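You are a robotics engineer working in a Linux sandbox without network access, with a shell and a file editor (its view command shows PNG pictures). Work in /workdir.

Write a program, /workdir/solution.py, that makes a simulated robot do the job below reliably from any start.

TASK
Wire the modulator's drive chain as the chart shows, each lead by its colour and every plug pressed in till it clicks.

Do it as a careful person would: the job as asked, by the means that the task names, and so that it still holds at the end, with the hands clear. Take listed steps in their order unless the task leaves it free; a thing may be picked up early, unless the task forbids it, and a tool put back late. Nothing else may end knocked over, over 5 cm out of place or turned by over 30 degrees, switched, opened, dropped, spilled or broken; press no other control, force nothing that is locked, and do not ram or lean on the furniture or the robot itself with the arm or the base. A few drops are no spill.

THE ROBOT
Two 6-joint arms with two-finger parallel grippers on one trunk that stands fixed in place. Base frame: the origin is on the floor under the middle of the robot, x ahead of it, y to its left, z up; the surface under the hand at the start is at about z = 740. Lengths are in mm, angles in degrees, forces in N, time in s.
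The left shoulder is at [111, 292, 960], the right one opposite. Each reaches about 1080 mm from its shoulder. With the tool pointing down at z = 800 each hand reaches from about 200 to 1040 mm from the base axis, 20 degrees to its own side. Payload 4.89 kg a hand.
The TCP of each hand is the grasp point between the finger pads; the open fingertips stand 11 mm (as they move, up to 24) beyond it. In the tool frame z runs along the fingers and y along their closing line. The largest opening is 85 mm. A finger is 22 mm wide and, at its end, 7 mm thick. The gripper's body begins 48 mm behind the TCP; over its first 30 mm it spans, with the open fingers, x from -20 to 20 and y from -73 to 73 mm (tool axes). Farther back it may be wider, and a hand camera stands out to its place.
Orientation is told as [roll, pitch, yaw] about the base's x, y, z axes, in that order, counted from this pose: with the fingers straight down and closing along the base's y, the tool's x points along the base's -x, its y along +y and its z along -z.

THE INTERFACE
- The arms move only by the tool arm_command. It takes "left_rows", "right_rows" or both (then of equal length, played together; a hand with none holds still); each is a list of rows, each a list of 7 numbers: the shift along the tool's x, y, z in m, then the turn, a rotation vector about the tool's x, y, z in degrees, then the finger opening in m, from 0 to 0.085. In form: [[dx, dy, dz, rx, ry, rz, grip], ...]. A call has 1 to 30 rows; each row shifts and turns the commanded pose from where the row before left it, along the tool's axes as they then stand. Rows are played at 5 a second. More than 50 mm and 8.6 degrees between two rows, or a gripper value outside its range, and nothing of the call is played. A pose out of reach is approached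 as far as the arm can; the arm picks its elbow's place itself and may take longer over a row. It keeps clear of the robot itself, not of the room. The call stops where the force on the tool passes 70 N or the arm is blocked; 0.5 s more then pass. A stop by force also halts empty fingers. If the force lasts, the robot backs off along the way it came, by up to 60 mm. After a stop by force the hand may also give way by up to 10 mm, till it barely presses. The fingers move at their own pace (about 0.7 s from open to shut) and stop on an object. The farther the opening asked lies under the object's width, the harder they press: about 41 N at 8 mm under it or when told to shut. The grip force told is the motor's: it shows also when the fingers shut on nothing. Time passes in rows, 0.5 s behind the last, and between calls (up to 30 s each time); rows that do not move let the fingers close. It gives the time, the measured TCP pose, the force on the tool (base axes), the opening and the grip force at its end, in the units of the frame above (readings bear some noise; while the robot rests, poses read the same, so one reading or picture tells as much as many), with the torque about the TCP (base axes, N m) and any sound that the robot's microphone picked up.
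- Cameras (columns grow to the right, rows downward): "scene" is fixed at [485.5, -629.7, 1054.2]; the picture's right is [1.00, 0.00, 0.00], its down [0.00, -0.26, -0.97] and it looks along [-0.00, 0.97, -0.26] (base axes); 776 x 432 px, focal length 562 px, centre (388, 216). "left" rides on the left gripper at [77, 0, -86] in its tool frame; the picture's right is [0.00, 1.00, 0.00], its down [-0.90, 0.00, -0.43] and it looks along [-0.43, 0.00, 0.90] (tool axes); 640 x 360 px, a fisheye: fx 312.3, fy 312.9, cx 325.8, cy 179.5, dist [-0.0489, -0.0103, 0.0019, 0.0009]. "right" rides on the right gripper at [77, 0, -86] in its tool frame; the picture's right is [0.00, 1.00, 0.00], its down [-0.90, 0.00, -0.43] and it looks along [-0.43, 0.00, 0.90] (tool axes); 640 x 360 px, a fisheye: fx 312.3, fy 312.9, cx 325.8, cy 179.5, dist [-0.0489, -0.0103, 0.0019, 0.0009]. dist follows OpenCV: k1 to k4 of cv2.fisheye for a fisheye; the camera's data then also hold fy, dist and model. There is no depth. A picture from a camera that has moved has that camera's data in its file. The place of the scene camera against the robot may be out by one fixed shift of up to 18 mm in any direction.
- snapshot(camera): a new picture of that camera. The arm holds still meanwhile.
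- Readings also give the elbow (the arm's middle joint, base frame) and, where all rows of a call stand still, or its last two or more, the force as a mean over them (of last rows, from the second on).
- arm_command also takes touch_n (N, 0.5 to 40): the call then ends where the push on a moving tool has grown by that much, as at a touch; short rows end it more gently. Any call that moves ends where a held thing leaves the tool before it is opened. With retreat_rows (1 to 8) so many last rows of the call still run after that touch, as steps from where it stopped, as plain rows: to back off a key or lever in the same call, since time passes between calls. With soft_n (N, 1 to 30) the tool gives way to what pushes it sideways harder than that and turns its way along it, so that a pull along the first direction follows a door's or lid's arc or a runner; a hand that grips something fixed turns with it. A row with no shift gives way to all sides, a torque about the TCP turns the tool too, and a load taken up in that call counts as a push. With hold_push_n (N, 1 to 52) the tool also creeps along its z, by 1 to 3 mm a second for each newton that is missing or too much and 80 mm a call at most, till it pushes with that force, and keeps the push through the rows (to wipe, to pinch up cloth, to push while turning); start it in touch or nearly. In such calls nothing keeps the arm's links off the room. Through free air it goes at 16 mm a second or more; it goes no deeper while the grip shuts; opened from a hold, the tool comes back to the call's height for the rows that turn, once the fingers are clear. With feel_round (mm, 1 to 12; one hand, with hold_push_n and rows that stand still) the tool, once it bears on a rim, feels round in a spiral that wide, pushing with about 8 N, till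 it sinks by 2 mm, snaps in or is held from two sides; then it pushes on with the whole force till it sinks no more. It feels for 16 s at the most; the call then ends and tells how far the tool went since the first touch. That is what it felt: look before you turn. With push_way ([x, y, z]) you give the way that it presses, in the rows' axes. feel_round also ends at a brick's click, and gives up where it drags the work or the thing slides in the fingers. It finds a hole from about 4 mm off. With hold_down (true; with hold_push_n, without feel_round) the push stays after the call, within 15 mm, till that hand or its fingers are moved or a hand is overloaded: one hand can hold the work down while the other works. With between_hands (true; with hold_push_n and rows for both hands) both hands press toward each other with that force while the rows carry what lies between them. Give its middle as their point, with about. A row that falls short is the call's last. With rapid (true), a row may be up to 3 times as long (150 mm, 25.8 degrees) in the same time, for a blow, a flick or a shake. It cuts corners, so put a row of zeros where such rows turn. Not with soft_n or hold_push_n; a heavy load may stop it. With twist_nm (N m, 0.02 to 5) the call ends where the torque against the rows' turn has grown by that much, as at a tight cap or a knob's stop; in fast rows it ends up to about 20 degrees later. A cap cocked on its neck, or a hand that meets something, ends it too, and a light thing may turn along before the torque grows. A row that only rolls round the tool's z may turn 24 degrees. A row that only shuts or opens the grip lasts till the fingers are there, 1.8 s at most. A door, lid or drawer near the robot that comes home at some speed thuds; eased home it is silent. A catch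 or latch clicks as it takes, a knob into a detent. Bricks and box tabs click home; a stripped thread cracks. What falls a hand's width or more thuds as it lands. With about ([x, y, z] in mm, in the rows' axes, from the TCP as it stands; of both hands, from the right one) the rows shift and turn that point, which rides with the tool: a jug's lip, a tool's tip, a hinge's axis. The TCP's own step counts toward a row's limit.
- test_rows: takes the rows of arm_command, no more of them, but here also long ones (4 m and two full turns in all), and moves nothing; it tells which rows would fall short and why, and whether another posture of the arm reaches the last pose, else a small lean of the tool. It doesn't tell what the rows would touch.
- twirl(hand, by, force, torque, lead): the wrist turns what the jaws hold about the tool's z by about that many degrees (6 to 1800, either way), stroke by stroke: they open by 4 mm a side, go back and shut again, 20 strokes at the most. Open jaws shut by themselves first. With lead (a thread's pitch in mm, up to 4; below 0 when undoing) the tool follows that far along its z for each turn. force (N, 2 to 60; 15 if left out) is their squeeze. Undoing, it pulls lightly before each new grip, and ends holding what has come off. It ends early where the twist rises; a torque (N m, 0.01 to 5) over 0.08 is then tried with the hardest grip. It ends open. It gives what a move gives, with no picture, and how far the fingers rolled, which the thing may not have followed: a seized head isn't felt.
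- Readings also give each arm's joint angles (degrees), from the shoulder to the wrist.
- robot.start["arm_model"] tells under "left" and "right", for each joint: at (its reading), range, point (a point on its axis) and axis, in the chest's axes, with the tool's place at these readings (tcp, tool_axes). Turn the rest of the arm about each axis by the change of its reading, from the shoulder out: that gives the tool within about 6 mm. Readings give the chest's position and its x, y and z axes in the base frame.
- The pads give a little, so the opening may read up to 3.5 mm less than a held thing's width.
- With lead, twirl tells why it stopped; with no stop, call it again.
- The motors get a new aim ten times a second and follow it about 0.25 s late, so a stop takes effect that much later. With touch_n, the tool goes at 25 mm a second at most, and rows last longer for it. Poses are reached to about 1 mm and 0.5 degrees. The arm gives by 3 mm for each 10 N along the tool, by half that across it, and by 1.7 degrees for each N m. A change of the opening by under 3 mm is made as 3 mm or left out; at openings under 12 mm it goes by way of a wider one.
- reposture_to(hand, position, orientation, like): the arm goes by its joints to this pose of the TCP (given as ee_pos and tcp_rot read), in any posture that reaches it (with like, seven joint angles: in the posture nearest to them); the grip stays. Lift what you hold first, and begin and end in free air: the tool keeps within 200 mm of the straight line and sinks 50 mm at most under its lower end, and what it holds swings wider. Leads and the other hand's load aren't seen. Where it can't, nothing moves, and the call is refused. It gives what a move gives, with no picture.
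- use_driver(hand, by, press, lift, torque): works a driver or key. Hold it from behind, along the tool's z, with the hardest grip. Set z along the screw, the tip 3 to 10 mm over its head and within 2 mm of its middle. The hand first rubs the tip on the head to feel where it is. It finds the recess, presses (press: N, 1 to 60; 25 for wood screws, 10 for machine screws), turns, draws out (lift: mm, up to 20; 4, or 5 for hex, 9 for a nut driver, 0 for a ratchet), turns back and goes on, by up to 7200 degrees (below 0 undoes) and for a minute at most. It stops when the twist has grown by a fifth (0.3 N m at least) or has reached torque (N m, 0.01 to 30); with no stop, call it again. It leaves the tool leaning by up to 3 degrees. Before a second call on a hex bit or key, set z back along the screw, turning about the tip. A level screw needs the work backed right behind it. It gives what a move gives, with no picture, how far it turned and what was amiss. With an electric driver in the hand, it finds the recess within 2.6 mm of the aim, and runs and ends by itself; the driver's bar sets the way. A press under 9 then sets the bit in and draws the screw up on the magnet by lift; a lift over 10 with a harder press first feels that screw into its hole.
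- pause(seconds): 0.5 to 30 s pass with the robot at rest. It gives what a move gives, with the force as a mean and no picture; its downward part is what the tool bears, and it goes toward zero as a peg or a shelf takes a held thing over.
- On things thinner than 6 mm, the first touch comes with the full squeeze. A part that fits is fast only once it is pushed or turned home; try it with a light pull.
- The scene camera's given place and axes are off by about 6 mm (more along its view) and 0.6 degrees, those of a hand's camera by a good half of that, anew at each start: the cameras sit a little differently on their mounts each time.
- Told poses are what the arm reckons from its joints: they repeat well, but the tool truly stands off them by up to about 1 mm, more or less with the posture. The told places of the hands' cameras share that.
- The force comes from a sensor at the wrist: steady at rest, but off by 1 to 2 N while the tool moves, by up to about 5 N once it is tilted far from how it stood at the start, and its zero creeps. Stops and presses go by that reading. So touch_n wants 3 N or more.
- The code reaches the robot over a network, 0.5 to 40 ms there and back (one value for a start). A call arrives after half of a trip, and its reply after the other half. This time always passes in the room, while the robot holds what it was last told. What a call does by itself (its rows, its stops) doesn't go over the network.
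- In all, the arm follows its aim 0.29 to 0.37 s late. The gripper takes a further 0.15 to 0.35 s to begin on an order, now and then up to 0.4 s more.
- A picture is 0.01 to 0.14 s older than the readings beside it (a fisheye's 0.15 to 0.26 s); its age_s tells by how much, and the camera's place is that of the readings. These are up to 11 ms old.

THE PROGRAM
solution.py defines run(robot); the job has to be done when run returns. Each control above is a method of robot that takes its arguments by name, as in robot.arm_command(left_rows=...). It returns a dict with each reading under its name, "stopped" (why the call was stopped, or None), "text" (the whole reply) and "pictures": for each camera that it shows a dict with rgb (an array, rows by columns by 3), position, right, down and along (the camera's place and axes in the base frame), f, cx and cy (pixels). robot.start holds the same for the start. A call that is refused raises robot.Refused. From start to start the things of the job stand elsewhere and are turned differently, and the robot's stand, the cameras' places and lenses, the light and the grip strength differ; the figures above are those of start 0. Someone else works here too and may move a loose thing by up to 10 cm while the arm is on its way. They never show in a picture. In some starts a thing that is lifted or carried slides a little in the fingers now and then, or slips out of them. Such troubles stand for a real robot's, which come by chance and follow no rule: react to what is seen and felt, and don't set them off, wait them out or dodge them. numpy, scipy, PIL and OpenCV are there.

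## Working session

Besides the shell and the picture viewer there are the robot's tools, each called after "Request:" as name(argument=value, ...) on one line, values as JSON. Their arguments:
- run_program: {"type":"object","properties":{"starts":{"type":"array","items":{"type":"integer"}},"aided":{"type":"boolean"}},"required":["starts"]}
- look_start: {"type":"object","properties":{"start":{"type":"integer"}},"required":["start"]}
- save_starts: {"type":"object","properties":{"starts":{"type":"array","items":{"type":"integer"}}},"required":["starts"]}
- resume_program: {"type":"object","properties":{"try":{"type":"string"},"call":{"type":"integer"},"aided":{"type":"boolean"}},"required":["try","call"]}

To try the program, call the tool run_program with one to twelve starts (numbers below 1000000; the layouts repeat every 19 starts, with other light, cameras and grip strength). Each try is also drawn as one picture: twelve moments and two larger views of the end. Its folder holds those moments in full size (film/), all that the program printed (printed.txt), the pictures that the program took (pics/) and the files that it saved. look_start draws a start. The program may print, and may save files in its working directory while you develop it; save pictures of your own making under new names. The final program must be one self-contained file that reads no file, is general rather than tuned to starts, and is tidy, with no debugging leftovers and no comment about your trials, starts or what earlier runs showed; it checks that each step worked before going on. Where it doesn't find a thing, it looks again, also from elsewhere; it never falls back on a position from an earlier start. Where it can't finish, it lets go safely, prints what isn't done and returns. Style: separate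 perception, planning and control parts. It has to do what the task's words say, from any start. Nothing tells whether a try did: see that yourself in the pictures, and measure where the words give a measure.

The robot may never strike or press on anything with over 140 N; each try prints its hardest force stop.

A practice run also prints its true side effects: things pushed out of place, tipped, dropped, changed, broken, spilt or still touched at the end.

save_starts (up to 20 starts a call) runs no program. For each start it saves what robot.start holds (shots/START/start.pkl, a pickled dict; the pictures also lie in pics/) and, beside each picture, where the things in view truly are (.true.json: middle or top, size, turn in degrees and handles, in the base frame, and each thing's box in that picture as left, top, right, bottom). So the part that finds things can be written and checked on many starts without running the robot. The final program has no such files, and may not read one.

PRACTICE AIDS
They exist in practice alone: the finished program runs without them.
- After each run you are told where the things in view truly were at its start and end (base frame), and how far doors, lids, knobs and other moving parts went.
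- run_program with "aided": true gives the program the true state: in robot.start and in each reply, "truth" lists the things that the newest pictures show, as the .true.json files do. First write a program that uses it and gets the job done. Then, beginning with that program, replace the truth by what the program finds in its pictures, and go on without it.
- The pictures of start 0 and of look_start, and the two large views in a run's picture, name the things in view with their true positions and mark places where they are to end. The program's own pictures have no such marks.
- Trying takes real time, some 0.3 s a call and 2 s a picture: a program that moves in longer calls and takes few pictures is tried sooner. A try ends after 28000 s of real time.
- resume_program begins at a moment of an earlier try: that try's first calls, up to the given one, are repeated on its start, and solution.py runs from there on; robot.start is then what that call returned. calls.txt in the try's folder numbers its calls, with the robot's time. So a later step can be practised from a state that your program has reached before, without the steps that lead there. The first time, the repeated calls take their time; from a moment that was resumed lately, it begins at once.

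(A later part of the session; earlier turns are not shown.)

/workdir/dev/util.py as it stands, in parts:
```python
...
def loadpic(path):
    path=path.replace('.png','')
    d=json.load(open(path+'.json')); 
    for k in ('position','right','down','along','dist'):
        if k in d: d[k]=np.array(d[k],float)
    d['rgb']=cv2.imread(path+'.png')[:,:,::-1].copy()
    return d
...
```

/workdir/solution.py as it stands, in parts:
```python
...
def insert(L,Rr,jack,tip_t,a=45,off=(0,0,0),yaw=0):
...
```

Request:
resume_program(try="runs/005_start0", call=14, aided=true)

```text
start 0: the program ran to its end; ended at 53 s after 34 calls; force stops 0; side effects: rf red a is still touched; picture: runs/006_start0/film.png
truly, at the start (base frame, mm): blue coax lead middle [514.0, 434.0, 742.0]; blue coax plug middle [432.0, 406.0, 747.0], turned -74.0 degrees; blue coax plug middle [447.0, 356.0, 747.0], turned -74.0 degrees; red coax lead middle [508.0, 291.0, 742.0]; red coax plug middle [426.0, 285.0, 747.0], turned -95.0 degrees; red coax plug middle [422.0, 231.0, 747.0], turned -95.0 degrees; white coax lead middle [441.0, 138.0, 743.0]; white coax plug middle [354.0, 194.0, 747.0], turned -107.0 degrees; white coax plug middle [338.0, 142.0, 747.0], turned -107.0 degrees; green coax lead middle [508.0, 62.0, 743.0]; green coax plug middle [435.0, 123.0, 747.0], turned -92.0 degrees; green coax plug middle [433.0, 69.0, 747.0], turned -92.0 degrees; yellow coax lead middle [500.0, -88.0, 743.0]; yellow coax plug middle [409.0, -94.0, 747.0], turned -88.0 degrees; yellow coax plug middle [411.0, -147.0, 747.0], turned -88.0 degrees; slotted holder middle [598.0, -190.0, 757.0], turned -90.0 degrees
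truly, at the end (base frame, mm): blue coax lead middle [514.0, 434.0, 742.0]; blue coax plug middle [432.0, 406.0, 747.0], turned -74.0 degrees; blue coax plug middle [447.0, 356.0, 747.0], turned -74.0 degrees; red coax lead middle [554.0, 252.0, 782.0]; red coax plug middle [613.0, 222.0, 786.0], turned -100.0 degrees; red coax plug middle [422.0, 226.0, 747.0], turned -95.0 degrees; white coax lead middle [441.0, 138.0, 743.0]; white coax plug middle [354.0, 194.0, 747.0], turned -107.0 degrees; white coax plug middle [338.0, 142.0, 747.0], turned -107.0 degrees; green coax lead middle [508.0, 62.0, 743.0]; green coax plug middle [435.0, 123.0, 747.0], turned -92.0 degrees; green coax plug middle [433.0, 69.0, 747.0], turned -92.0 degrees; yellow coax lead middle [500.0, -88.0, 743.0]; yellow coax plug middle [409.0, -94.0, 747.0], turned -88.0 degrees; yellow coax plug middle [411.0, -147.0, 747.0], turned -88.0 degrees; slotted holder middle [598.0, -190.0, 757.0], turned -90.0 degrees
613.0, 223.0, 793.0], 1), ([422.0, 225.0, 747.0], 90)]
cmd {} [594.7 223.  810.5] [-0.2, -45.7, 0.4] F [4.6, -0.7, 6.4] T [-0.04, 0.01, 0.04] w 13.5 40.8 None 30.4 []
cmd {} [594.6 223.  810.2] [-0.2, -45.7, 0.4] F [4.6, -0.8, 7.3] T [-0.02, 0.0, 0.07] w 13.5 40.7 None 31.6 []
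cmd {} [594.5 222.9 809.9] [-0.2, -45.8, 0.4] F [3.7, -0.9, 9.1] T [0.0, -0.06, 0.07] w 13.5 41.0 None 33.0 []
[([613.0, 223.0, 792.0], 1), ([422.0, 225.0, 747.0], 90)]
cmd {} [594.6 222.9 809.6] [-0.2, -45.7, 0.4] F [1.6, -0.7, 9.8] T [0.01, 0.02, 0.09] w 13.5 40.6 None 34.3 []
cmd {} [594.6 222.9 808.9] [-0.2, -45.8, 0.4] F [1.4, -0.5, 10.9] T [0.0, 0.01, 0.07] w 13.5 40.9 None 35.6 []
cmd {} [594.6 222.9 808.4] [-0.2, -45.9, 0.4] F [1.0, -0.4, 12.9] T [0.02, -0.01, 0.07] w 13.5 40.7 None 36.9 []
[([613.0, 223.0, 790.0], 1), ([422.0, 226.0, 747.0], 90)]
cmd {} [594.7 222.9 806.4] [-0.2, -45.7, 0.4] F [-1.1, -0.9, 12.5] T [0.06, 0.08, 0.15] w 13.5 40.6 None 38.2 []
cmd {} [594.8 222.7 805.6] [-0.1, -45.6, 0.4] F [-1.6, -0.6, 12.6] T [0.02, 0.07, 0.12] w 13.5 40.7 None 39.5 [('heard', 'snap')]
cmd {} [594.9 222.7 804.4] [-0.1, -45.7, 0.4] F [-1.9, -0.5, 13.0] T [0.02, 0.03, 0.1] w 13.5 40.8 None 40.8 []
[([613.0, 223.0, 786.0], 1), ([422.0, 226.0, 747.0], 90)]
cmd {} [595.  222.5 804.4] [0.0, -45.6, 0.3] F [-4.6, -0.3, 17.3] T [0.07, 0.01, 0.1] w 13.5 41.4 None 42.1 []
cmd {} [595.  222.5 804.4] [0.0, -45.6, 0.4] F [-5.4, 0.1, 19.0] T [0.04, -0.04, 0.09] w 13.5 41.0 None 43.5 []
cmd {} [595.  222.5 804.3] [0.0, -45.8, 0.4] F [-5.4, 0.3, 21.2] T [0.02, -0.1, 0.08] w 13.5 40.6 None 44.8 []
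[([613.0, 223.0, 786.0], 0), ([422.0, 226.0, 747.0], 90)]
cmd {} [595.  222.5 804.3] [-0.1, -45.8, 0.4] F [-8.4, 0.2, 23.8] T [0.05, -0.14, 0.13] w 13.5 40.1 None 46.1 []
cmd {} [595.  222.5 804.2] [-0.1, -46.0, 0.4] F [-8.4, 0.8, 26.7] T [0.01, -0.12, 0.09] w 13.5 40.7 None 47.4 []
cmd {} [595.5 222.5 803. ] [-0.2, -46.1, 0.6] F [-9.8, 0.8, 28.6] T [-0.04, -0.19, 0.11] w 13.5 40.7 None 48.7 []
[([613.0, 222.0, 786.0], 1), ([422.0, 226.0, 747.0], 90)]
cmd {} [595.8 222.4 802.2] [-0.2, -46.2, 0.5] F [-10.1, 0.6, 30.1] T [0.02, -0.13, 0.13] w 13.5 40.9 None 50.0 []
cmd {} [595.9 222.4 801.9] [-0.2, -46.2, 0.5] F [-10.8, 0.9, 31.2] T [0.0, -0.13, 0.11] w 13.5 41.2 None 51.3 []
cmd {} [596.1 222.7 801.5] [-0.2, -46.3, 0.5] F [-11.0, 0.6, 33.0] T [0.05, -0.16, 0.14] w 13.5 40.8 None 52.6 []
[([613.0, 222.0, 786.0], 1), ([422.0, 226.0, 747.0], 90)]
[([613.0, 222.0, 786.0], 1), ([422.0, 226.0, 747.0], 90)]
```

```bash
cd /workdir; mkdir -p src; cat > src/10_geometry.py <<'EOF'


# ----------------------------------------------------------------------------------------------
# Geometry
# ----------------------------------------------------------------------------------------------

UP = np.array([0.0, 0.0, 1.0])
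TOOL_DOWN = np.diag([-1.0, 1.0, -1.0])


def unit(v):
    v = np.asarray(v, float)
    return v / (np.linalg.norm(v, axis=-1, keepdims=True) + 1e-12)


def heading(degrees):
    """The level unit vector at this angle from the base's x."""
    return np.array([np.cos(np.radians(degrees)), np.sin(np.radians(degrees)), 0.0])


def bearing(v):
    return float(np.degrees(np.arctan2(v[1], v[0])))


def wrap(degrees):
    return (degrees + 180.0) % 360.0 - 180.0


def tool_axes(pitch, yaw, roll=0.0):
    """The tool's axes as columns; a positive pitch leans the fingers toward the camera's side."""
    return Rotation.from_euler("xyz", [roll, pitch, yaw], degrees=True).as_matrix() @ TOOL_DOWN


def turn_between(axes_a, axes_b):
    """The rotation vector (degrees, in the axes of a) that turns a into b."""
    return Rotation.from_matrix(axes_a.T @ axes_b).as_rotvec(degrees=True)


class View:
    """A fisheye picture with its camera, corrected by the mount's error (shift, turn, zoom)."""

    def __init__(self, picture, mount=None):
        self.picture = picture
        self.rgb = np.asarray(picture["rgb"], np.float32)
        mount = np.zeros(7) if mount is None else mount
        told = np.array([picture["right"], picture["down"], picture["along"]], float).T
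        u, _, vt = np.linalg.svd(told)
        told = u @ vt
        self.eye = np.asarray(picture["position"], float) + told @ mount[:3]
        self.axes = told @ Rotation.from_rotvec(mount[3:6], degrees=True).as_matrix()
        self.focal = np.array([picture["f"], picture["fy"]], float) * (1.0 + mount[6] / 100.0)
        self.centre = np.array([picture["cx"], picture["cy"]], float)
        self.dist = np.asarray(picture["dist"], float)

    def _stretch(self, angle):
        k, a2 = self.dist, angle * angle
        return 1.0 + a2 * (k[0] + a2 * (k[1] + a2 * (k[2] + a2 * k[3])))

    def project(self, points):
        local = (np.asarray(points, float) - self.eye) @ self.axes
        aside = np.hypot(local[..., 0], local[..., 1]) + 1e-9
        angle = np.minimum(np.arctan2(aside, local[..., 2]), 1.5)
        return self.centre + self.focal * local[..., :2] * (angle * self._stretch(angle) / aside)[..., None]

    def rays(self, pixels):
        flat = (np.asarray(pixels, float) - self.centre) / self.focal
        radius = np.linalg.norm(flat, axis=-1) + 1e-12
        angle = radius
        for _ in range(8):
            angle = radius / self._stretch(np.minimum(angle, 1.5))
        local = np.concatenate([flat * (np.sin(angle) / radius)[..., None], np.cos(angle)[..., None]], -1)
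        return local @ self.axes.T

    def on_level(self, pixels, z):
        rays = self.rays(pixels)
        return self.eye + rays * ((z - self.eye[2]) / np.minimum(rays[..., 2], -1e-3))[..., None]

    def shows(self, points, margin=4.0):
        pixels = self.project(points)
        size = np.array(self.rgb.shape[1::-1])
        inside = np.all((pixels > margin) & (pixels < size - 1 - margin), axis=-1)
        return inside & (np.linalg.norm(pixels - size / 2.0, axis=-1) < 0.485 * size[0] - margin)

    def sample(self, image, points):
        """The values of an image of this view at a grid of points in space."""
        pixels = self.project(points).astype(np.float32)
        flat = pixels.reshape(-1, pixels.shape[-2], 2) if pixels.ndim > 2 else pixels.reshape(1, -1, 2)
        values = cv2.remap(image, flat[..., 0], flat[..., 1], cv2.INTER_LINEAR)
        return values.reshape(pixels.shape[:-1] + image.shape[2:])


def level_grid(x_range, y_range, z, step):
    """Points on a level plane; rows run along x and columns along y."""
    x, y = np.meshgrid(np.arange(*x_range, step), np.arange(*y_range, step), indexing="ij")
    return np.stack([x, y, np.full_like(x, z, dtype=float)], -1).astype(float)


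def peaks(score, floor, apart):
    """Rows and columns of the local maxima above the floor, best first."""
    top = cv2.dilate(score, np.ones((2 * apart + 1, 2 * apart + 1), np.uint8))
    rows, cols = np.nonzero((score >= top) & (score > floor))
    order = np.argsort(-score[rows, cols])
    return rows[order], cols[order]
EOF
cat > src/00_head.py <<'EOF'
"""Wires the modulator's drive chain: five coax leads, each into the two jacks that the chart gives."""

import cv2
import numpy as np
from scipy.optimize import least_squares
from scipy.spatial.transform import Rotation

TABLE_Z = 740.0
MODULE_HEIGHT = 36.0
JACK_PLACES = np.array([0, 65.5, 105.5, 145.5, 219, 292, 332, 389.5, 436, 508.5])
EOF
cat > src/20_rail.py <<'EOF'


def jack_score(rgb, step):
    """How much each pixel of a top view looks like a dark hole inside a gold ring."""
    smooth = cv2.GaussianBlur(rgb, (0, 0), 0.8 / step)
    red, blue = smooth[..., 0], smooth[..., 2]
    gold = (red - blue) / (red + blue + 20.0)
    brighter, golden = [], []
    for angle in np.arange(0, 360, 30):
        dx, dy = heading(angle)[:2] * 5.2 / step
        shift = np.array([[1, 0, dx], [0, 1, dy]], np.float32)
        ring = cv2.warpAffine(np.dstack([red, gold]), shift, red.shape[::-1])
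        brighter.append((ring[..., 0] - red) / (ring[..., 0] + 30.0))
        golden.append(ring[..., 1])
    contrast = np.sort(brighter, axis=0)[1]
    return np.maximum(contrast, 0) * np.clip(np.median(golden, axis=0) / 0.3, 0, 1)


def find_jack_row(view, top_z):
    """The rough places of all jacks, from the row of gold rings that matches their spacing."""
    grid = level_grid((350, 850), (-250, 700), top_z, 1.0)
    score = jack_score(view.sample(view.rgb, grid), 1.0) * view.shows(grid)
    rows, cols = peaks(score.astype(np.float32), 0.12, 6)
    spots = grid[rows[:40], cols[:40]]
    best, best_count = None, 0.0
    for a in spots:
        for b in spots:
            span = np.linalg.norm(b - a)
            if span < 100 or b[1] > a[1]:
                continue
            gaps = JACK_PLACES[None, :] - JACK_PLACES[:, None]
            for i, j in zip(*np.nonzero(np.abs(gaps / span - 1.0) < 0.04)):
                jacks = a + np.outer((JACK_PLACES - JACK_PLACES[i]) / gaps[i, j], b - a)
                miss = np.linalg.norm(jacks[:, None] - spots[None], axis=-1).min(axis=1)
                count = np.sum(np.clip(1.0 - (miss / 4.0) ** 2, 0, 1))
                if count > best_count:
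                    best, best_count = jacks, count
    return best if best_count >= 5.0 else None


def sight_jack(view, jack, reach):
    """The pixel of the jack's middle if it shows plainly within reach of where it is expected."""
    ray = jack - view.eye
    if not view.shows(jack, 14) or -ray[2] < 0.3 * np.linalg.norm(ray):
        return None
    step, half = 0.4, reach + 10.0
    grid = level_grid((jack[0] - half, jack[0] + half), (jack[1] - half, jack[1] + half), jack[2], step)
    patch = view.sample(view.rgb, grid)
    score = jack_score(patch, step) * (np.linalg.norm(grid - jack, axis=-1) < reach)
    if score.max() < 0.25:
        return None
    middle = grid[np.unravel_index(np.argmax(score), score.shape)]
    red = patch[..., 0]
    for _ in range(4):
        off = np.linalg.norm(grid - middle, axis=-1)
        ring, hole = np.median(red[np.abs(off - 5.2) < 0.8]), red[off < 1.5].mean()
        dark = np.clip((ring - red) / max(ring - hole, 1.0) - 0.25, 0, 0.5) * (off < 4.8)
        if dark.sum() < 1.0:
            return None
        middle = np.tensordot(dark, grid, 2) / dark.sum()
    return view.project(middle)
EOF
cat > dev/build.sh <<'EOF'
#!/bin/bash
# usage: build.sh [extra files]
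cd /workdir; cat src/*.py "$@" > solution.py; cat src/*.py > dev/sol.py; python3 -m py_compile solution.py
EOF
chmod +x dev/build.sh; dev/build.sh; python3 -c "
import sys; sys.path.insert(0,'dev')
from util import loadpic
from sol import *
import time
for i in range(19):
  for c in ('left','right'):
    v=View(loadpic(f'shots/{i}/pics/000_{c}')); t=time.time()
    J=find_jack_row(v,776.)
    if J is not None: print(i,c,J[0].round(),J[-1].round(),round(time.time()-t,1))
"
```

```text
0 left [611. 441. 776.] [606. -55. 776.] 0.4
0 right [609. 436. 776.] [610. -63. 776.] 0.3
1 left [664. 437. 776.] [666. -75. 776.] 0.3
1 right [662. 435. 776.] [661. -69. 776.] 0.3
2 left [613. 488. 776.] [615. -20. 776.] 0.3
2 right [617. 490. 776.] [615. -14. 776.] 0.3
3 left [612. 537. 776.] [612.  41. 776.] 0.3
3 right [610. 543. 776.] [610.  32. 776.] 0.3
4 right [660. 443. 776.] [660. -62. 776.] 0.2
5 left [662. 442. 776.] [662. -59. 776.] 0.2
5 right [662. 445. 776.] [661. -66. 776.] 0.3
6 left [764. 437. 776.] [759. -68. 776.] 0.2
6 right [760. 440. 776.] [757. -67. 776.] 0.3
7 right [762. 439. 776.] [762. -63. 776.] 0.2
8 left [657. 441. 776.] [657. -56. 776.] 0.3
8 right [662. 436. 776.] [661. -66. 776.] 0.3
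9 left [661. 434. 776.] [661. -68. 776.] 0.3
9 right [662. 446. 776.] [664. -65. 776.] 0.3
10 left [613. 440. 776.] [615. -78. 776.] 0.3
10 right [613. 443. 776.] [613. -68. 776.] 0.4
11 left [563. 487. 776.] [566. -24. 776.] 0.3
11 right [564. 496. 776.] [561. -21. 776.] 0.3
12 left [664. 486. 776.] [666. -24. 776.] 0.3
12 right [657. 478. 776.] [659. -20. 776.] 0.3
13 right [665. 443. 776.] [663. -63. 776.] 0.3
14 left [617. 443. 776.] [615. -77. 776.] 0.3
14 right [616. 429. 776.] [615. -71. 776.] 0.2
15 left [664. 437. 776.] [659. -62. 776.] 0.3
15 right [665. 440. 776.] [665. -68. 776.] 0.3
16 left [660. 436. 776.] [663. -67. 776.] 0.3
16 right [666. 449. 776.] [665. -68. 776.] 0.3
17 right [772. 451. 776.] [768. -66. 776.] 0.3
18 left [663. 441. 776.] [665. -65. 776.] 0.3
18 right [663. 436. 776.] [663. -67. 776.] 0.2
```

```bash
cd /workdir; cat > dev/hand1.py <<'EOF'


CAMERA_PLACE = np.array([77.0, 0.0, -86.0])
CAMERA_WAY = unit([-0.43, 0.0, 0.90])

class Hand:
    def __init__(self, robot, side):
        self.robot, self.side = robot, side
        self.mount = None
        self.heard = []
        self._read(robot.start)
        self.opening = min(self.width, 85.0)
        self.aim, self.aim_axes = self.place.copy(), self.axes.copy()

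    def _read(self, reply):
        self.reply = reply
        roll, pitch, yaw = reply[self.side + "_tcp_rot"]
        self.place = np.array(reply[self.side + "_ee_pos"], float)
        self.axes = tool_axes(pitch, yaw, roll)
        self.force = np.array(reply.get(self.side + "_mean force", reply[self.side + "_wrist_force"]), float)
        self.width = float(reply[self.side + "_width"])
        if reply.get("heard"):
            self.heard.append(str(reply["heard"]))

    def _rows(self, poses, step, turn_step):
        rows, place, axes = [], self.aim, self.aim_axes
        for goal, goal_axes in poses:
            turn = turn_between(axes, goal_axes)
            shift = goal - place
            count = int(max(1, np.ceil(np.linalg.norm(shift) / step), np.ceil(np.linalg.norm(turn) / turn_step)))
            for _ in range(count):
                row = [*(axes.T @ shift / count / 1000.0), *(turn / count), self.opening / 1000.0]
                place = place + shift / count
                axes = axes @ Rotation.from_rotvec(turn / count, degrees=True).as_matrix()
                rows.append(([float(v) for v in row], place, axes))
        return rows

    def follow(self, poses, step=40.0, turn_step=8.0, rest=0, **options):
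        rows = self._rows(poses, step, turn_step)
        rows += [([0.0] * 6 + [self.opening / 1000.0], *rows[-1][1:])] * rest
        for first in range(0, len(rows), 30):
            part = rows[first:first + 30]
            self._read(self.robot.arm_command(**{self.side + "_rows": [row[0] for row in part]}, **options))
            if self.reply["stopped"]:
                self.aim, self.aim_axes = self.place.copy(), self.axes.copy()
                return False
            self.aim, self.aim_axes = part[-1][1:]
        return True

    def move(self, place, axes=None, **options):
        return self.follow([(np.asarray(place, float), self.aim_axes if axes is None else axes)], **options)

    def look(self):
        return View(self.robot.snapshot(camera=self.side)["pictures"][self.side], self.mount)

def viewpoint(target, pitch, yaw, distance, tilt=0.0):
    axes = tool_axes(pitch, yaw)
    way = axes @ Rotation.from_euler("y", tilt, degrees=True).apply(CAMERA_WAY)
    return target - distance * way - axes @ CAMERA_PLACE, axes

def run(robot):
    L=Hand(robot,'left'); R=Hand(robot,'right')
    R.move([380,-560,1080],tool_axes(0,0))
    def go(p,ax):
        ok=L.move(p,ax); e1=L.place-L.aim; a1=turn_between(L.aim_axes,L.axes)
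        L.move(p,ax,rest=1); e2=L.place-L.aim; a2=turn_between(L.aim_axes,L.axes)
        print(ok,np.round(p),e1.round(1),a1.round(1),e2.round(1),a2.round(1),L.force)
    go(np.array([600,220,1020.]),tool_axes(10,0))
    v=L.look(); J=find_jack_row(v,776.); print(J[0],J[-1])
    for j,pitch,yaw,d,tilt in [(1,20,0,200,0),(3,5,50,210,0),(5,-35,0,200,15),(7,5,-50,210,0),(7,20,0,200,0)]:
        go(*viewpoint(J[j],pitch,yaw,d,tilt)); L.look()
    for j in (8,4,0):
        go(*viewpoint(J[j]-[150,0,30],20,0,300,0)); L.look()
    rows=[r[0] for r in L._rows([(np.array([900,-200,800.]),tool_axes(45,0))],400,90)]
    r=robot.test_rows(left_rows=rows); print({k:v for k,v in r.items() if k!='truth'})
    rows=[r[0] for r in L._rows([(np.array([500,200,800.]),tool_axes(45,0))],400,90)]
    r=robot.test_rows(left_rows=rows); print({k:v for k,v in r.items() if k!='truth'})
    rows=[r[0] for r in L._rows([(np.array([500,200,800.]),tool_axes(45,90)),(np.array([500,200,800.]),tool_axes(45,200))],400,90)]
    r=robot.test_rows(left_rows=rows); print({k:v for k,v in r.items() if k!='truth'})
EOF
dev/build.sh dev/hand1.py
```

```text
(no output)
```

Request:
run_program(starts=[0,5,6,9,11,16], aided=true)

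```text
start 0: the program ran to its end; ended at 33 s after 31 calls; force stops 0; side effects: none; picture: runs/007_start0/film.png
truly, at the start (base frame, mm): blue coax lead middle [514.0, 434.0, 742.0]; blue coax plug middle [432.0, 406.0, 747.0], turned -74.0 degrees; blue coax plug middle [447.0, 356.0, 747.0], turned -74.0 degrees; red coax lead middle [508.0, 291.0, 742.0]; red coax plug middle [426.0, 285.0, 747.0], turned -95.0 degrees; red coax plug middle [422.0, 231.0, 747.0], turned -95.0 degrees; white coax lead middle [441.0, 138.0, 743.0]; white coax plug middle [354.0, 194.0, 747.0], turned -107.0 degrees; white coax plug middle [338.0, 142.0, 747.0], turned -107.0 degrees; green coax lead middle [508.0, 62.0, 743.0]; green coax plug middle [435.0, 123.0, 747.0], turned -92.0 degrees; green coax plug middle [433.0, 69.0, 747.0], turned -92.0 degrees; yellow coax lead middle [500.0, -88.0, 743.0]; yellow coax plug middle [409.0, -94.0, 747.0], turned -88.0 degrees; yellow coax plug middle [411.0, -147.0, 747.0], turned -88.0 degrees; slotted holder middle [598.0, -190.0, 757.0], turned -90.0 degrees
truly, at the end (base frame, mm): blue coax lead middle [514.0, 434.0, 742.0]; blue coax plug middle [432.0, 406.0, 747.0], turned -74.0 degrees; blue coax plug middle [447.0, 356.0, 747.0], turned -74.0 degrees; red coax lead middle [508.0, 291.0, 742.0]; red coax plug middle [426.0, 285.0, 747.0], turned -95.0 degrees; red coax plug middle [422.0, 231.0, 747.0], turned -95.0 degrees; white coax lead middle [441.0, 138.0, 743.0]; white coax plug middle [354.0, 194.0, 747.0], turned -107.0 degrees; white coax plug middle [338.0, 142.0, 747.0], turned -107.0 degrees; green coax lead middle [508.0, 62.0, 743.0]; green coax plug middle [435.0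, 123.0, 747.0], turned -92.0 degrees; green coax plug middle [433.0, 69.0, 747.0], turned -92.0 degrees; yellow coax lead middle [500.0, -88.0, 743.0]; yellow coax plug middle [409.0, -94.0, 747.0], turned -88.0 degrees; yellow coax plug middle [411.0, -147.0, 747.0], turned -88.0 degrees; isolator middle [398.0, -585.0, 762.0], turned -90.0 degrees
True [ 600.  220. 1020.] [0.4 0.3 0.1] [-0.1 -0.  -0. ] [0.3 0.3 0. ] [ 0.1 -0.1  0. ] [-0.65  0.64 -0.51]
[613.37147887 441.01408451 776.        ] [611.58098592 -60.32394366 776.        ]
True [637. 376. 868.] [0.4 0.7 0.1] [ 0.1 -0.1  0. ] [0.3 0.4 0.2] [ 0.  -0.2  0. ] [-0.5   0.25 -0.16]
True [610. 294. 880.] [ 0.2  0.2 -0.1] [-0.1  0.2  0. ] [ 0.3  0.2 -0.2] [-0.1  0.2  0.1] [-0.71  0.42 -0.02]
True [582. 153. 890.] [-0.8  0.3 -0. ] [ 0.1 -0.  -0.2] [-0.7  0.6 -0.1] [ 0.1  0.1 -0.2] [ 1.33 -0.02  0.18]
True [609.  60. 880.] [-0.4  0.1  0. ] [ 0.1 -0.  -0.2] [-0.4  0.3  0.1] [ 0.1 -0.1 -0.3] [-0.09  0.42  0.06]
True [636.  57. 868.] [ 0.4 -0.1  0.1] [-0.   0.1  0.1] [0.3 0.1 0.2] [-0.1  0.1  0.2] [-0.7   0.58 -0.33]
True [476.  11. 937.] [-0.5 -0.2  0.2] [-0.   0.   0.1] [-0.  -0.1  0. ] [-0.1  0.1  0.2] [-0.29  0.66 -0.95]
True [477. 225. 937.] [-0.6  0.5 -0.4] [0.2 0.1 0.1] [-0.6  0.  -0.5] [-0.   0.1  0.1] [-0.44  0.11 -0.26]
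True [477. 441. 937.] [-0.9  0.5 -0.7] [0.2 0.1 0.1] [-0.9  0.4 -0.8] [-0.1  0.1  0.2] [-0.45 -0.14 -0.38]
{'stopped': None, 'text': 'left hand would fall short: row 2 (row 2: joint 3 at its end (1 is at the shoulder); short by 301.0 mm and 9.0 degrees; no clear posture reaches the last pose from here)', 'left hand would fall short': 'row 2 (row 2: joint 3 at its end (1 is at the shoulder); short by 301.0 mm and 9.0 degrees; no clear posture reaches the last pose from here)', 'pictures': {}}
{'stopped': None, 'text': 'every row is in reach', 'every row is in reach': '', 'pictures': {}}
{'stopped': None, 'text': 'left hand would fall short: row 4 (row 4: joint 6 at its end (1 is at the shoulder); short by 1.0 mm and 34.0 degrees; another posture of the arm reaches the last pose)', 'left hand would fall short': 'row 4 (row 4: joint 6 at its end (1 is at the shoulder); short by 1.0 mm and 34.0 degrees; another posture of the arm reaches the last pose)', 'pictures': {}}

start 5: the program ran to its end; ended at 32 s after 31 calls; force stops 0; side effects: none; picture: runs/007_start5/film.png
truly, at the start (base frame, mm): blue coax lead middle [610.0, 534.0, 743.0]; blue coax plug middle [507.0, 535.0, 747.0], turned -76.0 degrees; blue coax plug middle [520.0, 484.0, 747.0], turned -76.0 degrees; red coax lead middle [617.0, 262.0, 772.0]; red coax plug middle [533.0, 310.0, 747.0], turned -102.0 degrees; red coax plug middle [522.0, 258.0, 747.0], turned -102.0 degrees; white coax lead middle [504.0, 310.0, 743.0]; white coax plug middle [401.0, 308.0, 747.0], turned -73.0 degrees; white coax plug middle [417.0, 256.0, 747.0], turned -73.0 degrees; green coax lead middle [492.0, 55.0, 743.0]; green coax plug middle [401.0, 104.0, 747.0], turned -103.0 degrees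; green coax plug middle [389.0, 51.0, 747.0], turned -103.0 degrees; yellow coax lead middle [567.0, -46.0, 742.0]; yellow coax plug middle [479.0, -10.0, 747.0], turned -81.0 degrees; yellow coax plug middle [487.0, -63.0, 747.0], turned -81.0 degrees; slotted holder middle [548.0, -190.0, 757.0], turned -90.0 degrees
truly, at the end (base frame, mm): blue coax lead middle [610.0, 534.0, 743.0]; blue coax plug middle [507.0, 535.0, 747.0], turned -76.0 degrees; blue coax plug middle [520.0, 484.0, 747.0], turned -76.0 degrees; red coax lead middle [617.0, 262.0, 772.0]; red coax plug middle [533.0, 310.0, 747.0], turned -102.0 degrees; red coax plug middle [522.0, 258.0, 747.0], turned -102.0 degrees; white coax lead middle [504.0, 310.0, 743.0]; white coax plug middle [401.0, 308.0, 747.0], turned -73.0 degrees; white coax plug middle [417.0, 256.0, 747.0], turned -73.0 degrees; green coax lead middle [492.0, 55.0, 743.0]; green coax plug middle [401.0, 104.0, 747.0], turned -103.0 degrees; green coax plug middle [389.0, 51.0, 747.0], turned -103.0 degrees; yellow coax lead middle [567.0, -46.0, 742.0]; yellow coax plug middle [479.0, -10.0, 747.0], turned -81.0 degrees; yellow coax plug middle [487.0, -63.0, 747.0], turned -81.0 degrees; isolator middle [448.0, -585.0, 762.0], turned -90.0 degrees
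True [ 600.  220. 1020.] [-0.3  0.  -0.3] [-0.1  0.  -0.1] [-0.3  0.  -0.3] [ 0.1 -0.  -0.1] [-0.56  0.26 -0.08]
[660.79783951 441.69135802 776.        ] [662.36728395 -60.5308642  776.        ]
True [685. 377. 868.] [-0.   0.9  0.6] [ 0.2 -0.  -0.1] [-0.3  0.5  0.8] [ 0.2 -0.1 -0.1] [-1.23 -1.01  0.84]
True [658. 295. 880.] [-0.2  0.1 -0.2] [-0.1 -0.  -0. ] [ 0.   0.2 -0.3] [-0.   0.1  0.1] [ 0.88  0.42 -0.17]
True [631. 153. 890.] [-0.2  0.9  0.8] [-0.1 -0.1 -0. ] [-0.5  0.   0.5] [-0.1 -0.  -0.1] [ 1.53 -0.13 -0.53]
True [659.  60. 880.] [-0.2  0.8  0.8] [ 0.   0.  -0.1] [-0.2  0.8  0.7] [ 0.  -0.1 -0.2] [ 0.39  0.48 -0.19]
True [686.  57. 868.] [0.4 0.3 0.6] [ 0.   0.  -0.1] [0.3 0.1 0.8] [ 0.1 -0.1  0. ] [-0.58 -0.51 -0.14]
True [526.  11. 937.] [ 0.8 -0.1  0.5] [ 0.  -0.2 -0. ] [1.1 0.  0.7] [0.1 0.  0. ] [ 0.1  -0.15 -0.12]
True [525. 225. 937.] [0.2 0.  0. ] [ 0.2 -0.1  0. ] [ 0.2 -0.2  0. ] [ 0.1 -0.1  0. ] [-0.67 -1.01 -0.04]
True [525. 442. 937.] [ 0.2 -0.1  0.2] [ 0.2 -0.1  0. ] [ 0.2 -0.4  0.2] [ 0.  -0.1 -0. ] [-0.4  -1.52  0.23]
{'stopped': None, 'text': 'left hand would fall short: row 2 (row 2: joint 3 at its end (1 is at the shoulder); short by 312.0 mm and 10.0 degrees; no clear posture reaches the last pose from here)', 'left hand would fall short': 'row 2 (row 2: joint 3 at its end (1 is at the shoulder); short by 312.0 mm and 10.0 degrees; no clear posture reaches the last pose from here)', 'pictures': {}}
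{'stopped': None, 'text': 'every row is in reach', 'every row is in reach': '', 'pictures': {}}
{'stopped': None, 'text': 'left hand would fall short: row 4 (row 4: joint 6 at its end (1 is at the shoulder); short by 1.0 mm and 35.0 degrees; another posture of the arm reaches the last pose)', 'left hand would fall short': 'row 4 (row 4: joint 6 at its end (1 is at the shoulder); short by 1.0 mm and 35.0 degrees; another posture of the arm reaches the last pose)', 'pictures': {}}

start 6: the program ran to its end; ended at 31 s after 31 calls; force stops 0; side effects: none; picture: runs/007_start6/film.png
truly, at the start (base frame, mm): blue coax lead middle [612.0, 452.0, 743.0]; blue coax plug middle [509.0, 449.0, 747.0], turned -74.0 degrees; blue coax plug middle [524.0, 398.0, 747.0], turned -74.0 degrees; red coax lead middle [677.0, 247.0, 743.0]; red coax plug middle [624.0, 233.0, 747.0], turned -109.0 degrees; red coax plug middle [606.0, 182.0, 747.0], turned -109.0 degrees; white coax lead middle [640.0, 146.0, 743.0]; white coax plug middle [618.0, 110.0, 747.0], turned -89.0 degrees; white coax plug middle [619.0, 57.0, 747.0], turned -89.0 degrees; green coax lead middle [624.0, 62.0, 743.0]; green coax plug middle [524.0, 87.0, 747.0], turned -89.0 degrees; green coax plug middle [526.0, 33.0, 747.0], turned -89.0 degrees; yellow coax lead middle [681.0, -54.0, 743.0]; yellow coax plug middle [622.0, -13.0, 747.0], turned -108.0 degrees; yellow coax plug middle [606.0, -65.0, 747.0], turned -108.0 degrees; slotted holder middle [648.0, -190.0, 757.0], turned -90.0 degrees
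truly, at the end (base frame, mm): blue coax lead middle [612.0, 452.0, 743.0]; blue coax plug middle [509.0, 449.0, 747.0], turned -74.0 degrees; blue coax plug middle [524.0, 398.0, 747.0], turned -74.0 degrees; red coax lead middle [677.0, 247.0, 743.0]; red coax plug middle [624.0, 233.0, 747.0], turned -109.0 degrees; red coax plug middle [606.0, 182.0, 747.0], turned -109.0 degrees; white coax lead middle [640.0, 146.0, 743.0]; white coax plug middle [618.0, 110.0, 747.0], turned -89.0 degrees; white coax plug middle [619.0, 57.0, 747.0], turned -89.0 degrees; green coax lead middle [624.0, 62.0, 743.0]; green coax plug middle [524.0, 87.0, 747.0], turned -89.0 degrees; green coax plug middle [526.0, 33.0, 747.0], turned -89.0 degrees; yellow coax lead middle [681.0, -54.0, 743.0]; yellow coax plug middle [622.0, -13.0, 747.0], turned -108.0 degrees; yellow coax plug middle [606.0, -65.0, 747.0], turned -108.0 degrees; isolator middle [548.0, -585.0, 762.0], turned -90.0 degrees
True [ 600.  220. 1020.] [-0.1 -0.6 -0.9] [-0.   0.   0.2] [-0.1 -0.3 -0.5] [ 0.1 -0.1  0.2] [-0.26  0.09  0.2 ]
[764.69745958 439.3256351  776.        ] [760. -68. 776.]
True [788. 374. 868.] [-0.2  0.  -0. ] [0.1 0.  0. ] [-0.4  0.3 -0.6] [ 0.  0. -0.] [-0.31 -0.16  0.31]
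True [760. 291. 880.] [-0.4  0.1 -0.2] [-0.1 -0.1  0.2] [-0.4  0.2 -0.2] [-0.1  0.  -0.3] [0.16 0.14 0.22]
True [732. 148. 890.] [-0.8  0.7  0.2] [-0.3 -0.  -0. ] [-0.6  0.9  0.1] [-0.2  0.  -0.1] [ 0.21 -0.36 -1.15]
True [758.  54. 880.] [-0.1  0.3 -0.5] [ 0.2 -0.2  0.1] [-0.1  0.2 -0.4] [ 0.2 -0.3 -0.1] [ 0.06  0.17 -0.2 ]
True [785.  51. 868.] [-0.1  0.6 -0.5] [-0.   0.  -0.2] [-0.1  0.7 -0.5] [-0.1  0.  -0. ] [-0.26 -0.3   0.95]
True [625.   4. 937.] [-0.4  0.6 -0.3] [-0.1 -0.2 -0. ] [-0.2  0.5 -0.5] [-0.1  0.  -0. ] [-0.03 -0.17  0.23]
True [627. 221. 937.] [-0.5  0.2  0. ] [ 0.3 -0.1  0. ] [-0.4  0.2 -0.2] [ 0.1  0.  -0. ] [-0.12 -0.46  0.39]
True [629. 439. 937.] [-0.1 -1.8 -1.2] [0.2 0.1 0.3] [-0.4 -1.  -1.1] [0.  0.  0.2] [-0.64 -0.26  0.36]
{'stopped': None, 'text': 'left hand would fall short: row 2 (row 2: joint 3 at its end (1 is at the shoulder); short by 341.0 mm and 12.0 degrees; no clear posture reaches the last pose from here)', 'left hand would fall short': 'row 2 (row 2: joint 3 at its end (1 is at the shoulder); short by 341.0 mm and 12.0 degrees; no clear posture reaches the last pose from here)', 'pictures': {}}
{'stopped': None, 'text': 'every row is in reach', 'every row is in reach': '', 'pictures': {}}
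{'stopped': None, 'text': 'left hand would fall short: row 4 (row 4: joint 6 at its end (1 is at the shoulder); short by 1.0 mm and 35.0 degrees; another posture of the arm reaches the last pose)', 'left hand would fall short': 'row 4 (row 4: joint 6 at its end (1 is at the shoulder); short by 1.0 mm and 35.0 degrees; another posture of the arm reaches the last pose)', 'pictures': {}}

start 9: the program ran to its end; ended at 31 s after 31 calls; force stops 0; side effects: none; picture: runs/007_start9/film.png
truly, at the start (base frame, mm): blue coax lead middle [626.0, 524.0, 743.0]; blue coax plug middle [529.0, 528.0, 747.0], turned -83.0 degrees; blue coax plug middle [524.0, 511.0, 747.0], turned -90.0 degrees; red coax lead middle [500.0, 282.0, 743.0]; red coax plug middle [410.0, 333.0, 747.0], turned -104.0 degrees; red coax plug middle [397.0, 280.0, 747.0], turned -104.0 degrees; white coax lead middle [572.0, 205.0, 745.0]; white coax plug middle [487.0, 159.0, 747.0], turned -57.0 degrees; white coax plug middle [517.0, 114.0, 747.0], turned -57.0 degrees; green coax lead middle [520.0, 108.0, 743.0]; green coax plug middle [417.0, 109.0, 747.0], turned -75.0 degrees; green coax plug middle [431.0, 57.0, 747.0], turned -75.0 degrees; yellow coax lead middle [533.0, -88.0, 743.0]; yellow coax plug middle [431.0, -97.0, 747.0], turned -70.0 degrees; yellow coax plug middle [450.0, -148.0, 747.0], turned -70.0 degrees; slotted holder middle [648.0, -190.0, 757.0], turned -90.0 degrees
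truly, at the end (base frame, mm): blue coax lead middle [626.0, 524.0, 743.0]; blue coax plug middle [529.0, 528.0, 747.0], turned -83.0 degrees; blue coax plug middle [524.0, 511.0, 747.0], turned -90.0 degrees; red coax lead middle [500.0, 282.0, 743.0]; red coax plug middle [410.0, 333.0, 747.0], turned -104.0 degrees; red coax plug middle [397.0, 280.0, 747.0], turned -104.0 degrees; white coax lead middle [572.0, 205.0, 745.0]; white coax plug middle [487.0, 159.0, 747.0], turned -57.0 degrees; white coax plug middle [517.0, 114.0, 747.0], turned -57.0 degrees; green coax lead middle [520.0, 108.0, 743.0]; green coax plug middle [417.0, 109.0, 747.0], turned -75.0 degrees; green coax plug middle [431.0, 57.0, 747.0], turned -75.0 degrees; yellow coax lead middle [533.0, -88.0, 743.0]; yellow coax plug middle [431.0, -97.0, 747.0], turned -70.0 degrees; yellow coax plug middle [450.0, -148.0, 747.0], turned -70.0 degrees; isolator middle [448.0, -585.0, 762.0], turned -90.0 degrees
True [ 600.  220. 1020.] [-0.3 -0.3 -0.6] [-0.4 -0.1 -0.1] [-0.3 -0.3 -0.6] [-0.2 -0.2 -0.1] [ 0.1  -0.31  0.55]
[661.         431.39399625 776.        ] [661.         -68.51969981 776.        ]
True [685. 367. 868.] [ 0.3 -0.1 -0.4] [ 0.2  0.  -0. ] [ 0.1 -0.2 -0.5] [ 0.1 -0.1 -0.1] [-0.11 -0.43  1.01]
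True [658. 285. 880.] [-0.6 -0.  -0.5] [0.1 0.  0.2] [-0.4  0.1 -0.1] [0.1 0.1 0.2] [-0.14 -0.14  0.56]
True [631. 144. 890.] [-0.2 -0.5  0.6] [ 0.1 -0.   0.1] [-0.5 -0.2  0.2] [ 0.2 -0.   0. ] [ 0.25  0.34 -1.19]
True [658.  52. 880.] [-1.3 -0.5  0.4] [-0.  -0.2  0.1] [-1.  -0.3  0.3] [ 0.  -0.3 -0.1] [ 0.34 -0.11  0.35]
True [685.  48. 868.] [-0.2 -0.1 -0.5] [0.2 0.  0.1] [-0.1  0.1  0.5] [0.2 0.  0. ] [-0.11 -0.61  0.67]
True [525.   3. 937.] [-0.1  0.1 -0.3] [ 0.1 -0.1  0. ] [-0.2  0.  -0.1] [0.2 0.  0. ] [-0.1  -0.59  0.68]
True [525. 216. 937.] [-0.5  0.5 -0.5] [ 0.4 -0.   0. ] [-0.5  0.5 -0.6] [0.2 0.  0. ] [ 0.05 -0.6   0.51]
True [525. 431. 937.] [-0.8  0.7 -0.3] [0.4 0.  0.1] [-0.7  0.4 -0.7] [0.2 0.  0. ] [-0.04 -0.63  0.77]
{'stopped': None, 'text': 'left hand would fall short: row 2 (row 2: joint 3 at its end (1 is at the shoulder); short by 309.0 mm and 10.0 degrees; no clear posture reaches the last pose from here)', 'left hand would fall short': 'row 2 (row 2: joint 3 at its end (1 is at the shoulder); short by 309.0 mm and 10.0 degrees; no clear posture reaches the last pose from here)', 'pictures': {}}
{'stopped': None, 'text': 'every row is in reach', 'every row is in reach': '', 'pictures': {}}
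{'stopped': None, 'text': 'left hand would fall short: row 4 (row 4: joint 6 at its end (1 is at the shoulder); short by 1.0 mm and 34.0 degrees; another posture of the arm reaches the last pose)', 'left hand would fall short': 'row 4 (row 4: joint 6 at its end (1 is at the shoulder); short by 1.0 mm and 34.0 degrees; another posture of the arm reaches the last pose)', 'pictures': {}}

start 11: the program crashed; ended at 8 s after 4 calls; force stops 0; side effects: none; picture: runs/007_start11/film.png
truly, at the start (base frame, mm): blue coax lead middle [440.0, 461.0, 743.0]; blue coax plug middle [367.0, 534.0, 747.0], turned -120.0 degrees; blue coax plug middle [340.0, 488.0, 747.0], turned -120.0 degrees; red coax lead middle [493.0, 368.0, 756.0]; red coax plug middle [435.0, 409.0, 747.0], turned -64.0 degrees; red coax plug middle [460.0, 361.0, 747.0], turned -63.0 degrees; white coax lead middle [384.0, 255.0, 743.0]; white coax plug middle [285.0, 226.0, 747.0], turned -58.0 degrees; white coax plug middle [314.0, 180.0, 747.0], turned -58.0 degrees; green coax lead middle [479.0, 106.0, 742.0]; green coax plug middle [419.0, 112.0, 747.0], turned -107.0 degrees; green coax plug middle [403.0, 61.0, 747.0], turned -107.0 degrees; yellow coax lead middle [444.0, -30.0, 748.0]; yellow coax plug middle [407.0, -8.0, 747.0], turned -95.0 degrees; yellow coax plug middle [403.0, -59.0, 747.0], turned -95.0 degrees; slotted holder middle [448.0, -140.0, 757.0], turned -90.0 degrees
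truly, at the end (base frame, mm): blue coax lead middle [440.0, 461.0, 743.0]; blue coax plug middle [367.0, 534.0, 747.0], turned -120.0 degrees; blue coax plug middle [340.0, 488.0, 747.0], turned -120.0 degrees; red coax lead middle [493.0, 368.0, 756.0]; red coax plug middle [435.0, 409.0, 747.0], turned -64.0 degrees; red coax plug middle [460.0, 361.0, 747.0], turned -63.0 degrees; white coax lead middle [384.0, 255.0, 743.0]; white coax plug middle [285.0, 226.0, 747.0], turned -58.0 degrees; white coax plug middle [314.0, 180.0, 747.0], turned -58.0 degrees; green coax lead middle [479.0, 106.0, 742.0]; green coax plug middle [419.0, 112.0, 747.0], turned -107.0 degrees; green coax plug middle [403.0, 61.0, 747.0], turned -107.0 degrees; yellow coax lead middle [444.0, -30.0, 748.0]; yellow coax plug middle [407.0, -8.0, 747.0], turned -95.0 degrees; yellow coax plug middle [403.0, -59.0, 747.0], turned -95.0 degrees; wiring chart middle [770.0, 282.0, 873.0], turned -80.0 degrees
True [ 600.  220. 1020.] [-0.1  0.2  0. ] [-0.1  0.2  0.1] [-0.2  0.4  0.1] [0.1 0.  0.1] [-0.47  0.34  0.23]
Traceback (most recent call last):
  File "solution.py", line 243, in run
    v=L.look(); J=find_jack_row(v,776.); print(J[0],J[-1])
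                                               ~^^^
TypeError: 'NoneType' object is not subscriptable

start 16: the program ran to its end; ended at 33 s after 31 calls; force stops 0; side effects: none; picture: runs/007_start16/film.png
truly, at the start (base frame, mm): blue coax lead middle [488.0, 424.0, 743.0]; blue coax plug middle [407.0, 489.0, 747.0], turned -114.0 degrees; blue coax plug middle [386.0, 440.0, 747.0], turned -114.0 degrees; red coax lead middle [523.0, 232.0, 743.0]; red coax plug middle [445.0, 300.0, 747.0], turned -116.0 degrees; red coax plug middle [422.0, 251.0, 747.0], turned -116.0 degrees; white coax lead middle [571.0, 173.0, 746.0]; white coax plug middle [494.0, 172.0, 747.0], turned -102.0 degrees; white coax plug middle [483.0, 119.0, 747.0], turned -102.0 degrees; green coax lead middle [487.0, 36.0, 743.0]; green coax plug middle [402.0, 95.0, 747.0], turned -110.0 degrees; green coax plug middle [384.0, 44.0, 747.0], turned -110.0 degrees; yellow coax lead middle [543.0, 20.0, 744.0]; yellow coax plug middle [442.0, 55.0, 747.0], turned -80.0 degrees; yellow coax plug middle [451.0, 2.0, 747.0], turned -80.0 degrees; slotted holder middle [548.0, -190.0, 757.0], turned -90.0 degrees
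truly, at the end (base frame, mm): blue coax lead middle [488.0, 424.0, 743.0]; blue coax plug middle [407.0, 489.0, 747.0], turned -114.0 degrees; blue coax plug middle [386.0, 440.0, 747.0], turned -114.0 degrees; red coax lead middle [523.0, 232.0, 743.0]; red coax plug middle [445.0, 300.0, 747.0], turned -116.0 degrees; red coax plug middle [422.0, 251.0, 747.0], turned -116.0 degrees; white coax lead middle [571.0, 173.0, 746.0]; white coax plug middle [494.0, 172.0, 747.0], turned -102.0 degrees; white coax plug middle [483.0, 119.0, 747.0], turned -102.0 degrees; green coax lead middle [487.0, 36.0, 743.0]; green coax plug middle [402.0, 95.0, 747.0], turned -110.0 degrees; green coax plug middle [384.0, 44.0, 747.0], turned -110.0 degrees; yellow coax lead middle [543.0, 20.0, 744.0]; yellow coax plug middle [442.0, 55.0, 747.0], turned -80.0 degrees; yellow coax plug middle [451.0, 2.0, 747.0], turned -80.0 degrees; isolator middle [448.0, -585.0, 762.0], turned -90.0 degrees
True [ 600.  220. 1020.] [ 0.3 -0.5 -0.2] [0.1 0.1 0.1] [ 0.2 -0.2 -0.1] [0.2 0.  0.1] [-0.31  0.33  0.45]
[660.71081678 433.1986755  776.        ] [662.95584989 -65.1986755  776.        ]
True [685. 369. 868.] [ 0.1  0.1 -0.5] [0.1 0.  0.1] [-0.  -0.4 -0. ] [ 0.  -0.1  0. ] [ 0.52 -0.35  1.04]
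True [658. 287. 880.] [-0.6 -0.6 -0.3] [ 0.1 -0.1  0. ] [-0.3 -0.9 -0.3] [ 0.   0.1 -0. ] [-0.4   0.27  0.27]
True [632. 147. 890.] [-0.3 -0.5  0.5] [-0.  -0.1 -0.2] [-0.3 -0.4  0.1] [ 0.2 -0.1 -0.2] [-2.53  0.71 -0.12]
True [660.  55. 880.] [ 0.3 -0.5  0.2] [ 0.2 -0.  -0.2] [ 0.3 -0.5  0.1] [ 0.2  0.1 -0.2] [ 0.52 -0.04  0.32]
True [686.  51. 868.] [ 0.7 -0.3  0.3] [-0.   0.1  0. ] [ 0.5 -0.4  0.4] [-0.   0.1  0.1] [ 0.52 -0.11  0.76]
True [527.   6. 937.] [ 0.3 -0.5  0.6] [-0.   0.   0.1] [ 0.5 -0.5  0.4] [-0.   0.1  0.1] [ 1.48 -0.43  0.65]
True [526. 219. 937.] [-0.6 -0.2 -0.2] [0.2 0.1 0.1] [-0.4 -0.9 -0.4] [-0.   0.1  0.1] [ 0.62 -0.78  0.32]
True [525. 433. 937.] [-1.1 -0.3 -0.5] [0.1 0.1 0.2] [-1.1 -0.4 -0.5] [0.1 0.1 0.1] [ 0.72 -0.03  0.78]
{'stopped': None, 'text': 'left hand would fall short: row 2 (row 2: joint 3 at its end (1 is at the shoulder); short by 309.0 mm and 10.0 degrees; no clear posture reaches the last pose from here)', 'left hand would fall short': 'row 2 (row 2: joint 3 at its end (1 is at the shoulder); short by 309.0 mm and 10.0 degrees; no clear posture reaches the last pose from here)', 'pictures': {}}
{'stopped': None, 'text': 'every row is in reach', 'every row is in reach': '', 'pictures': {}}
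{'stopped': None, 'text': 'left hand would fall short: row 4 (row 4: joint 6 at its end (1 is at the shoulder); short by 1.0 mm and 35.0 degrees; another posture of the arm reaches the last pose)', 'left hand would fall short': 'row 4 (row 4: joint 6 at its end (1 is at the shoulder); short by 1.0 mm and 35.0 degrees; another posture of the arm reaches the last pose)', 'pictures': {}}
```

```bash
cd /workdir; ls runs; cat runs/*_start6/printed.txt | cut -c1-700
```

```text
002_start1
003_start0
004_start0
005_start0
006_start0
007_start0
007_start11
007_start16
007_start5
007_start6
007_start9
True [ 600.  220. 1020.] [-0.1 -0.6 -0.9] [-0.   0.   0.2] [-0.1 -0.3 -0.5] [ 0.1 -0.1  0.2] [-0.26  0.09  0.2 ]
[764.69745958 439.3256351  776.        ] [760. -68. 776.]
True [788. 374. 868.] [-0.2  0.  -0. ] [0.1 0.  0. ] [-0.4  0.3 -0.6] [ 0.  0. -0.] [-0.31 -0.16  0.31]
True [760. 291. 880.] [-0.4  0.1 -0.2] [-0.1 -0.1  0.2] [-0.4  0.2 -0.2] [-0.1  0.  -0.3] [0.16 0.14 0.22]
True [732. 148. 890.] [-0.8  0.7  0.2] [-0.3 -0.  -0. ] [-0.6  0.9  0.1] [-0.2  0.  -0.1] [ 0.21 -0.36 -1.15]
True [758.  54. 880.] [-0.1  0.3 -0.5] [ 0.2 -0.2  0.1] [-0.1  0.2 -0.4] [ 0.2 -0.3 -0.1] [ 0.06  0.17 -0.2 ]
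True [785.  51. 868.] [-0.1  0.6 -0.5] [-0.   0.  -0.2] [-0.1  0.7 -0.5] [-0.1  0.  -0. ] [-0.26 -0.3   0.95]
True [625.   4. 937.] [-0.4  0.6 -0.3] [-0.1 -0.2 -0. ] [-0.2  0.5 -0.5] [-0.1  0.  -0. ] [-0.03 -0.17  0.23]
True [627. 221. 937.] [-0.5  0.2  0. ] [ 0.3 -0.1  0. ] [-0.4  0.2 -0.2] [ 0.1  0.  -0. ] [-0.12 -0.46  0.39]
True [629. 439. 937.] [-0.1 -1.8 -1.2] [0.2 0.1 0.3] [-0.4 -1.  -1.1] [0.  0.  0.2] [-0.64 -0.26  0.36]
{'stopped': None, 'text': 'left hand would fall short: row 2 (row 2: joint 3 at its end (1 is at the shoulder); short by 341.0 mm and 12.0 degrees; no clear posture reaches the last pose from here)', 'left hand would fall short': 'row 2 (row 2: joint 3 at its end (1 is at the shoulder); short by 341.0 mm and 12.0 degrees; no clear posture reaches the last pose from here)', 'pictures': {}}
{'stopped': None, 'text': 'every row is in reach', 'every row is in reach': '', 'pictures': {}}
{'stopped': None, 'text': 'left hand would fall short: row 4 (row 4: joint 6 at its end (1 is at the shoulder); short by 1.0 mm and 35.0 degrees; another posture of the arm reaches the last pose)', 'left hand would fall short': 'row 4 (row 4: joint 6 at its end (1 is at the shoulder); short by 1.0 mm and 35.0 degrees; another posture of the arm reaches the last pose)', 'pictures': {}}
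```

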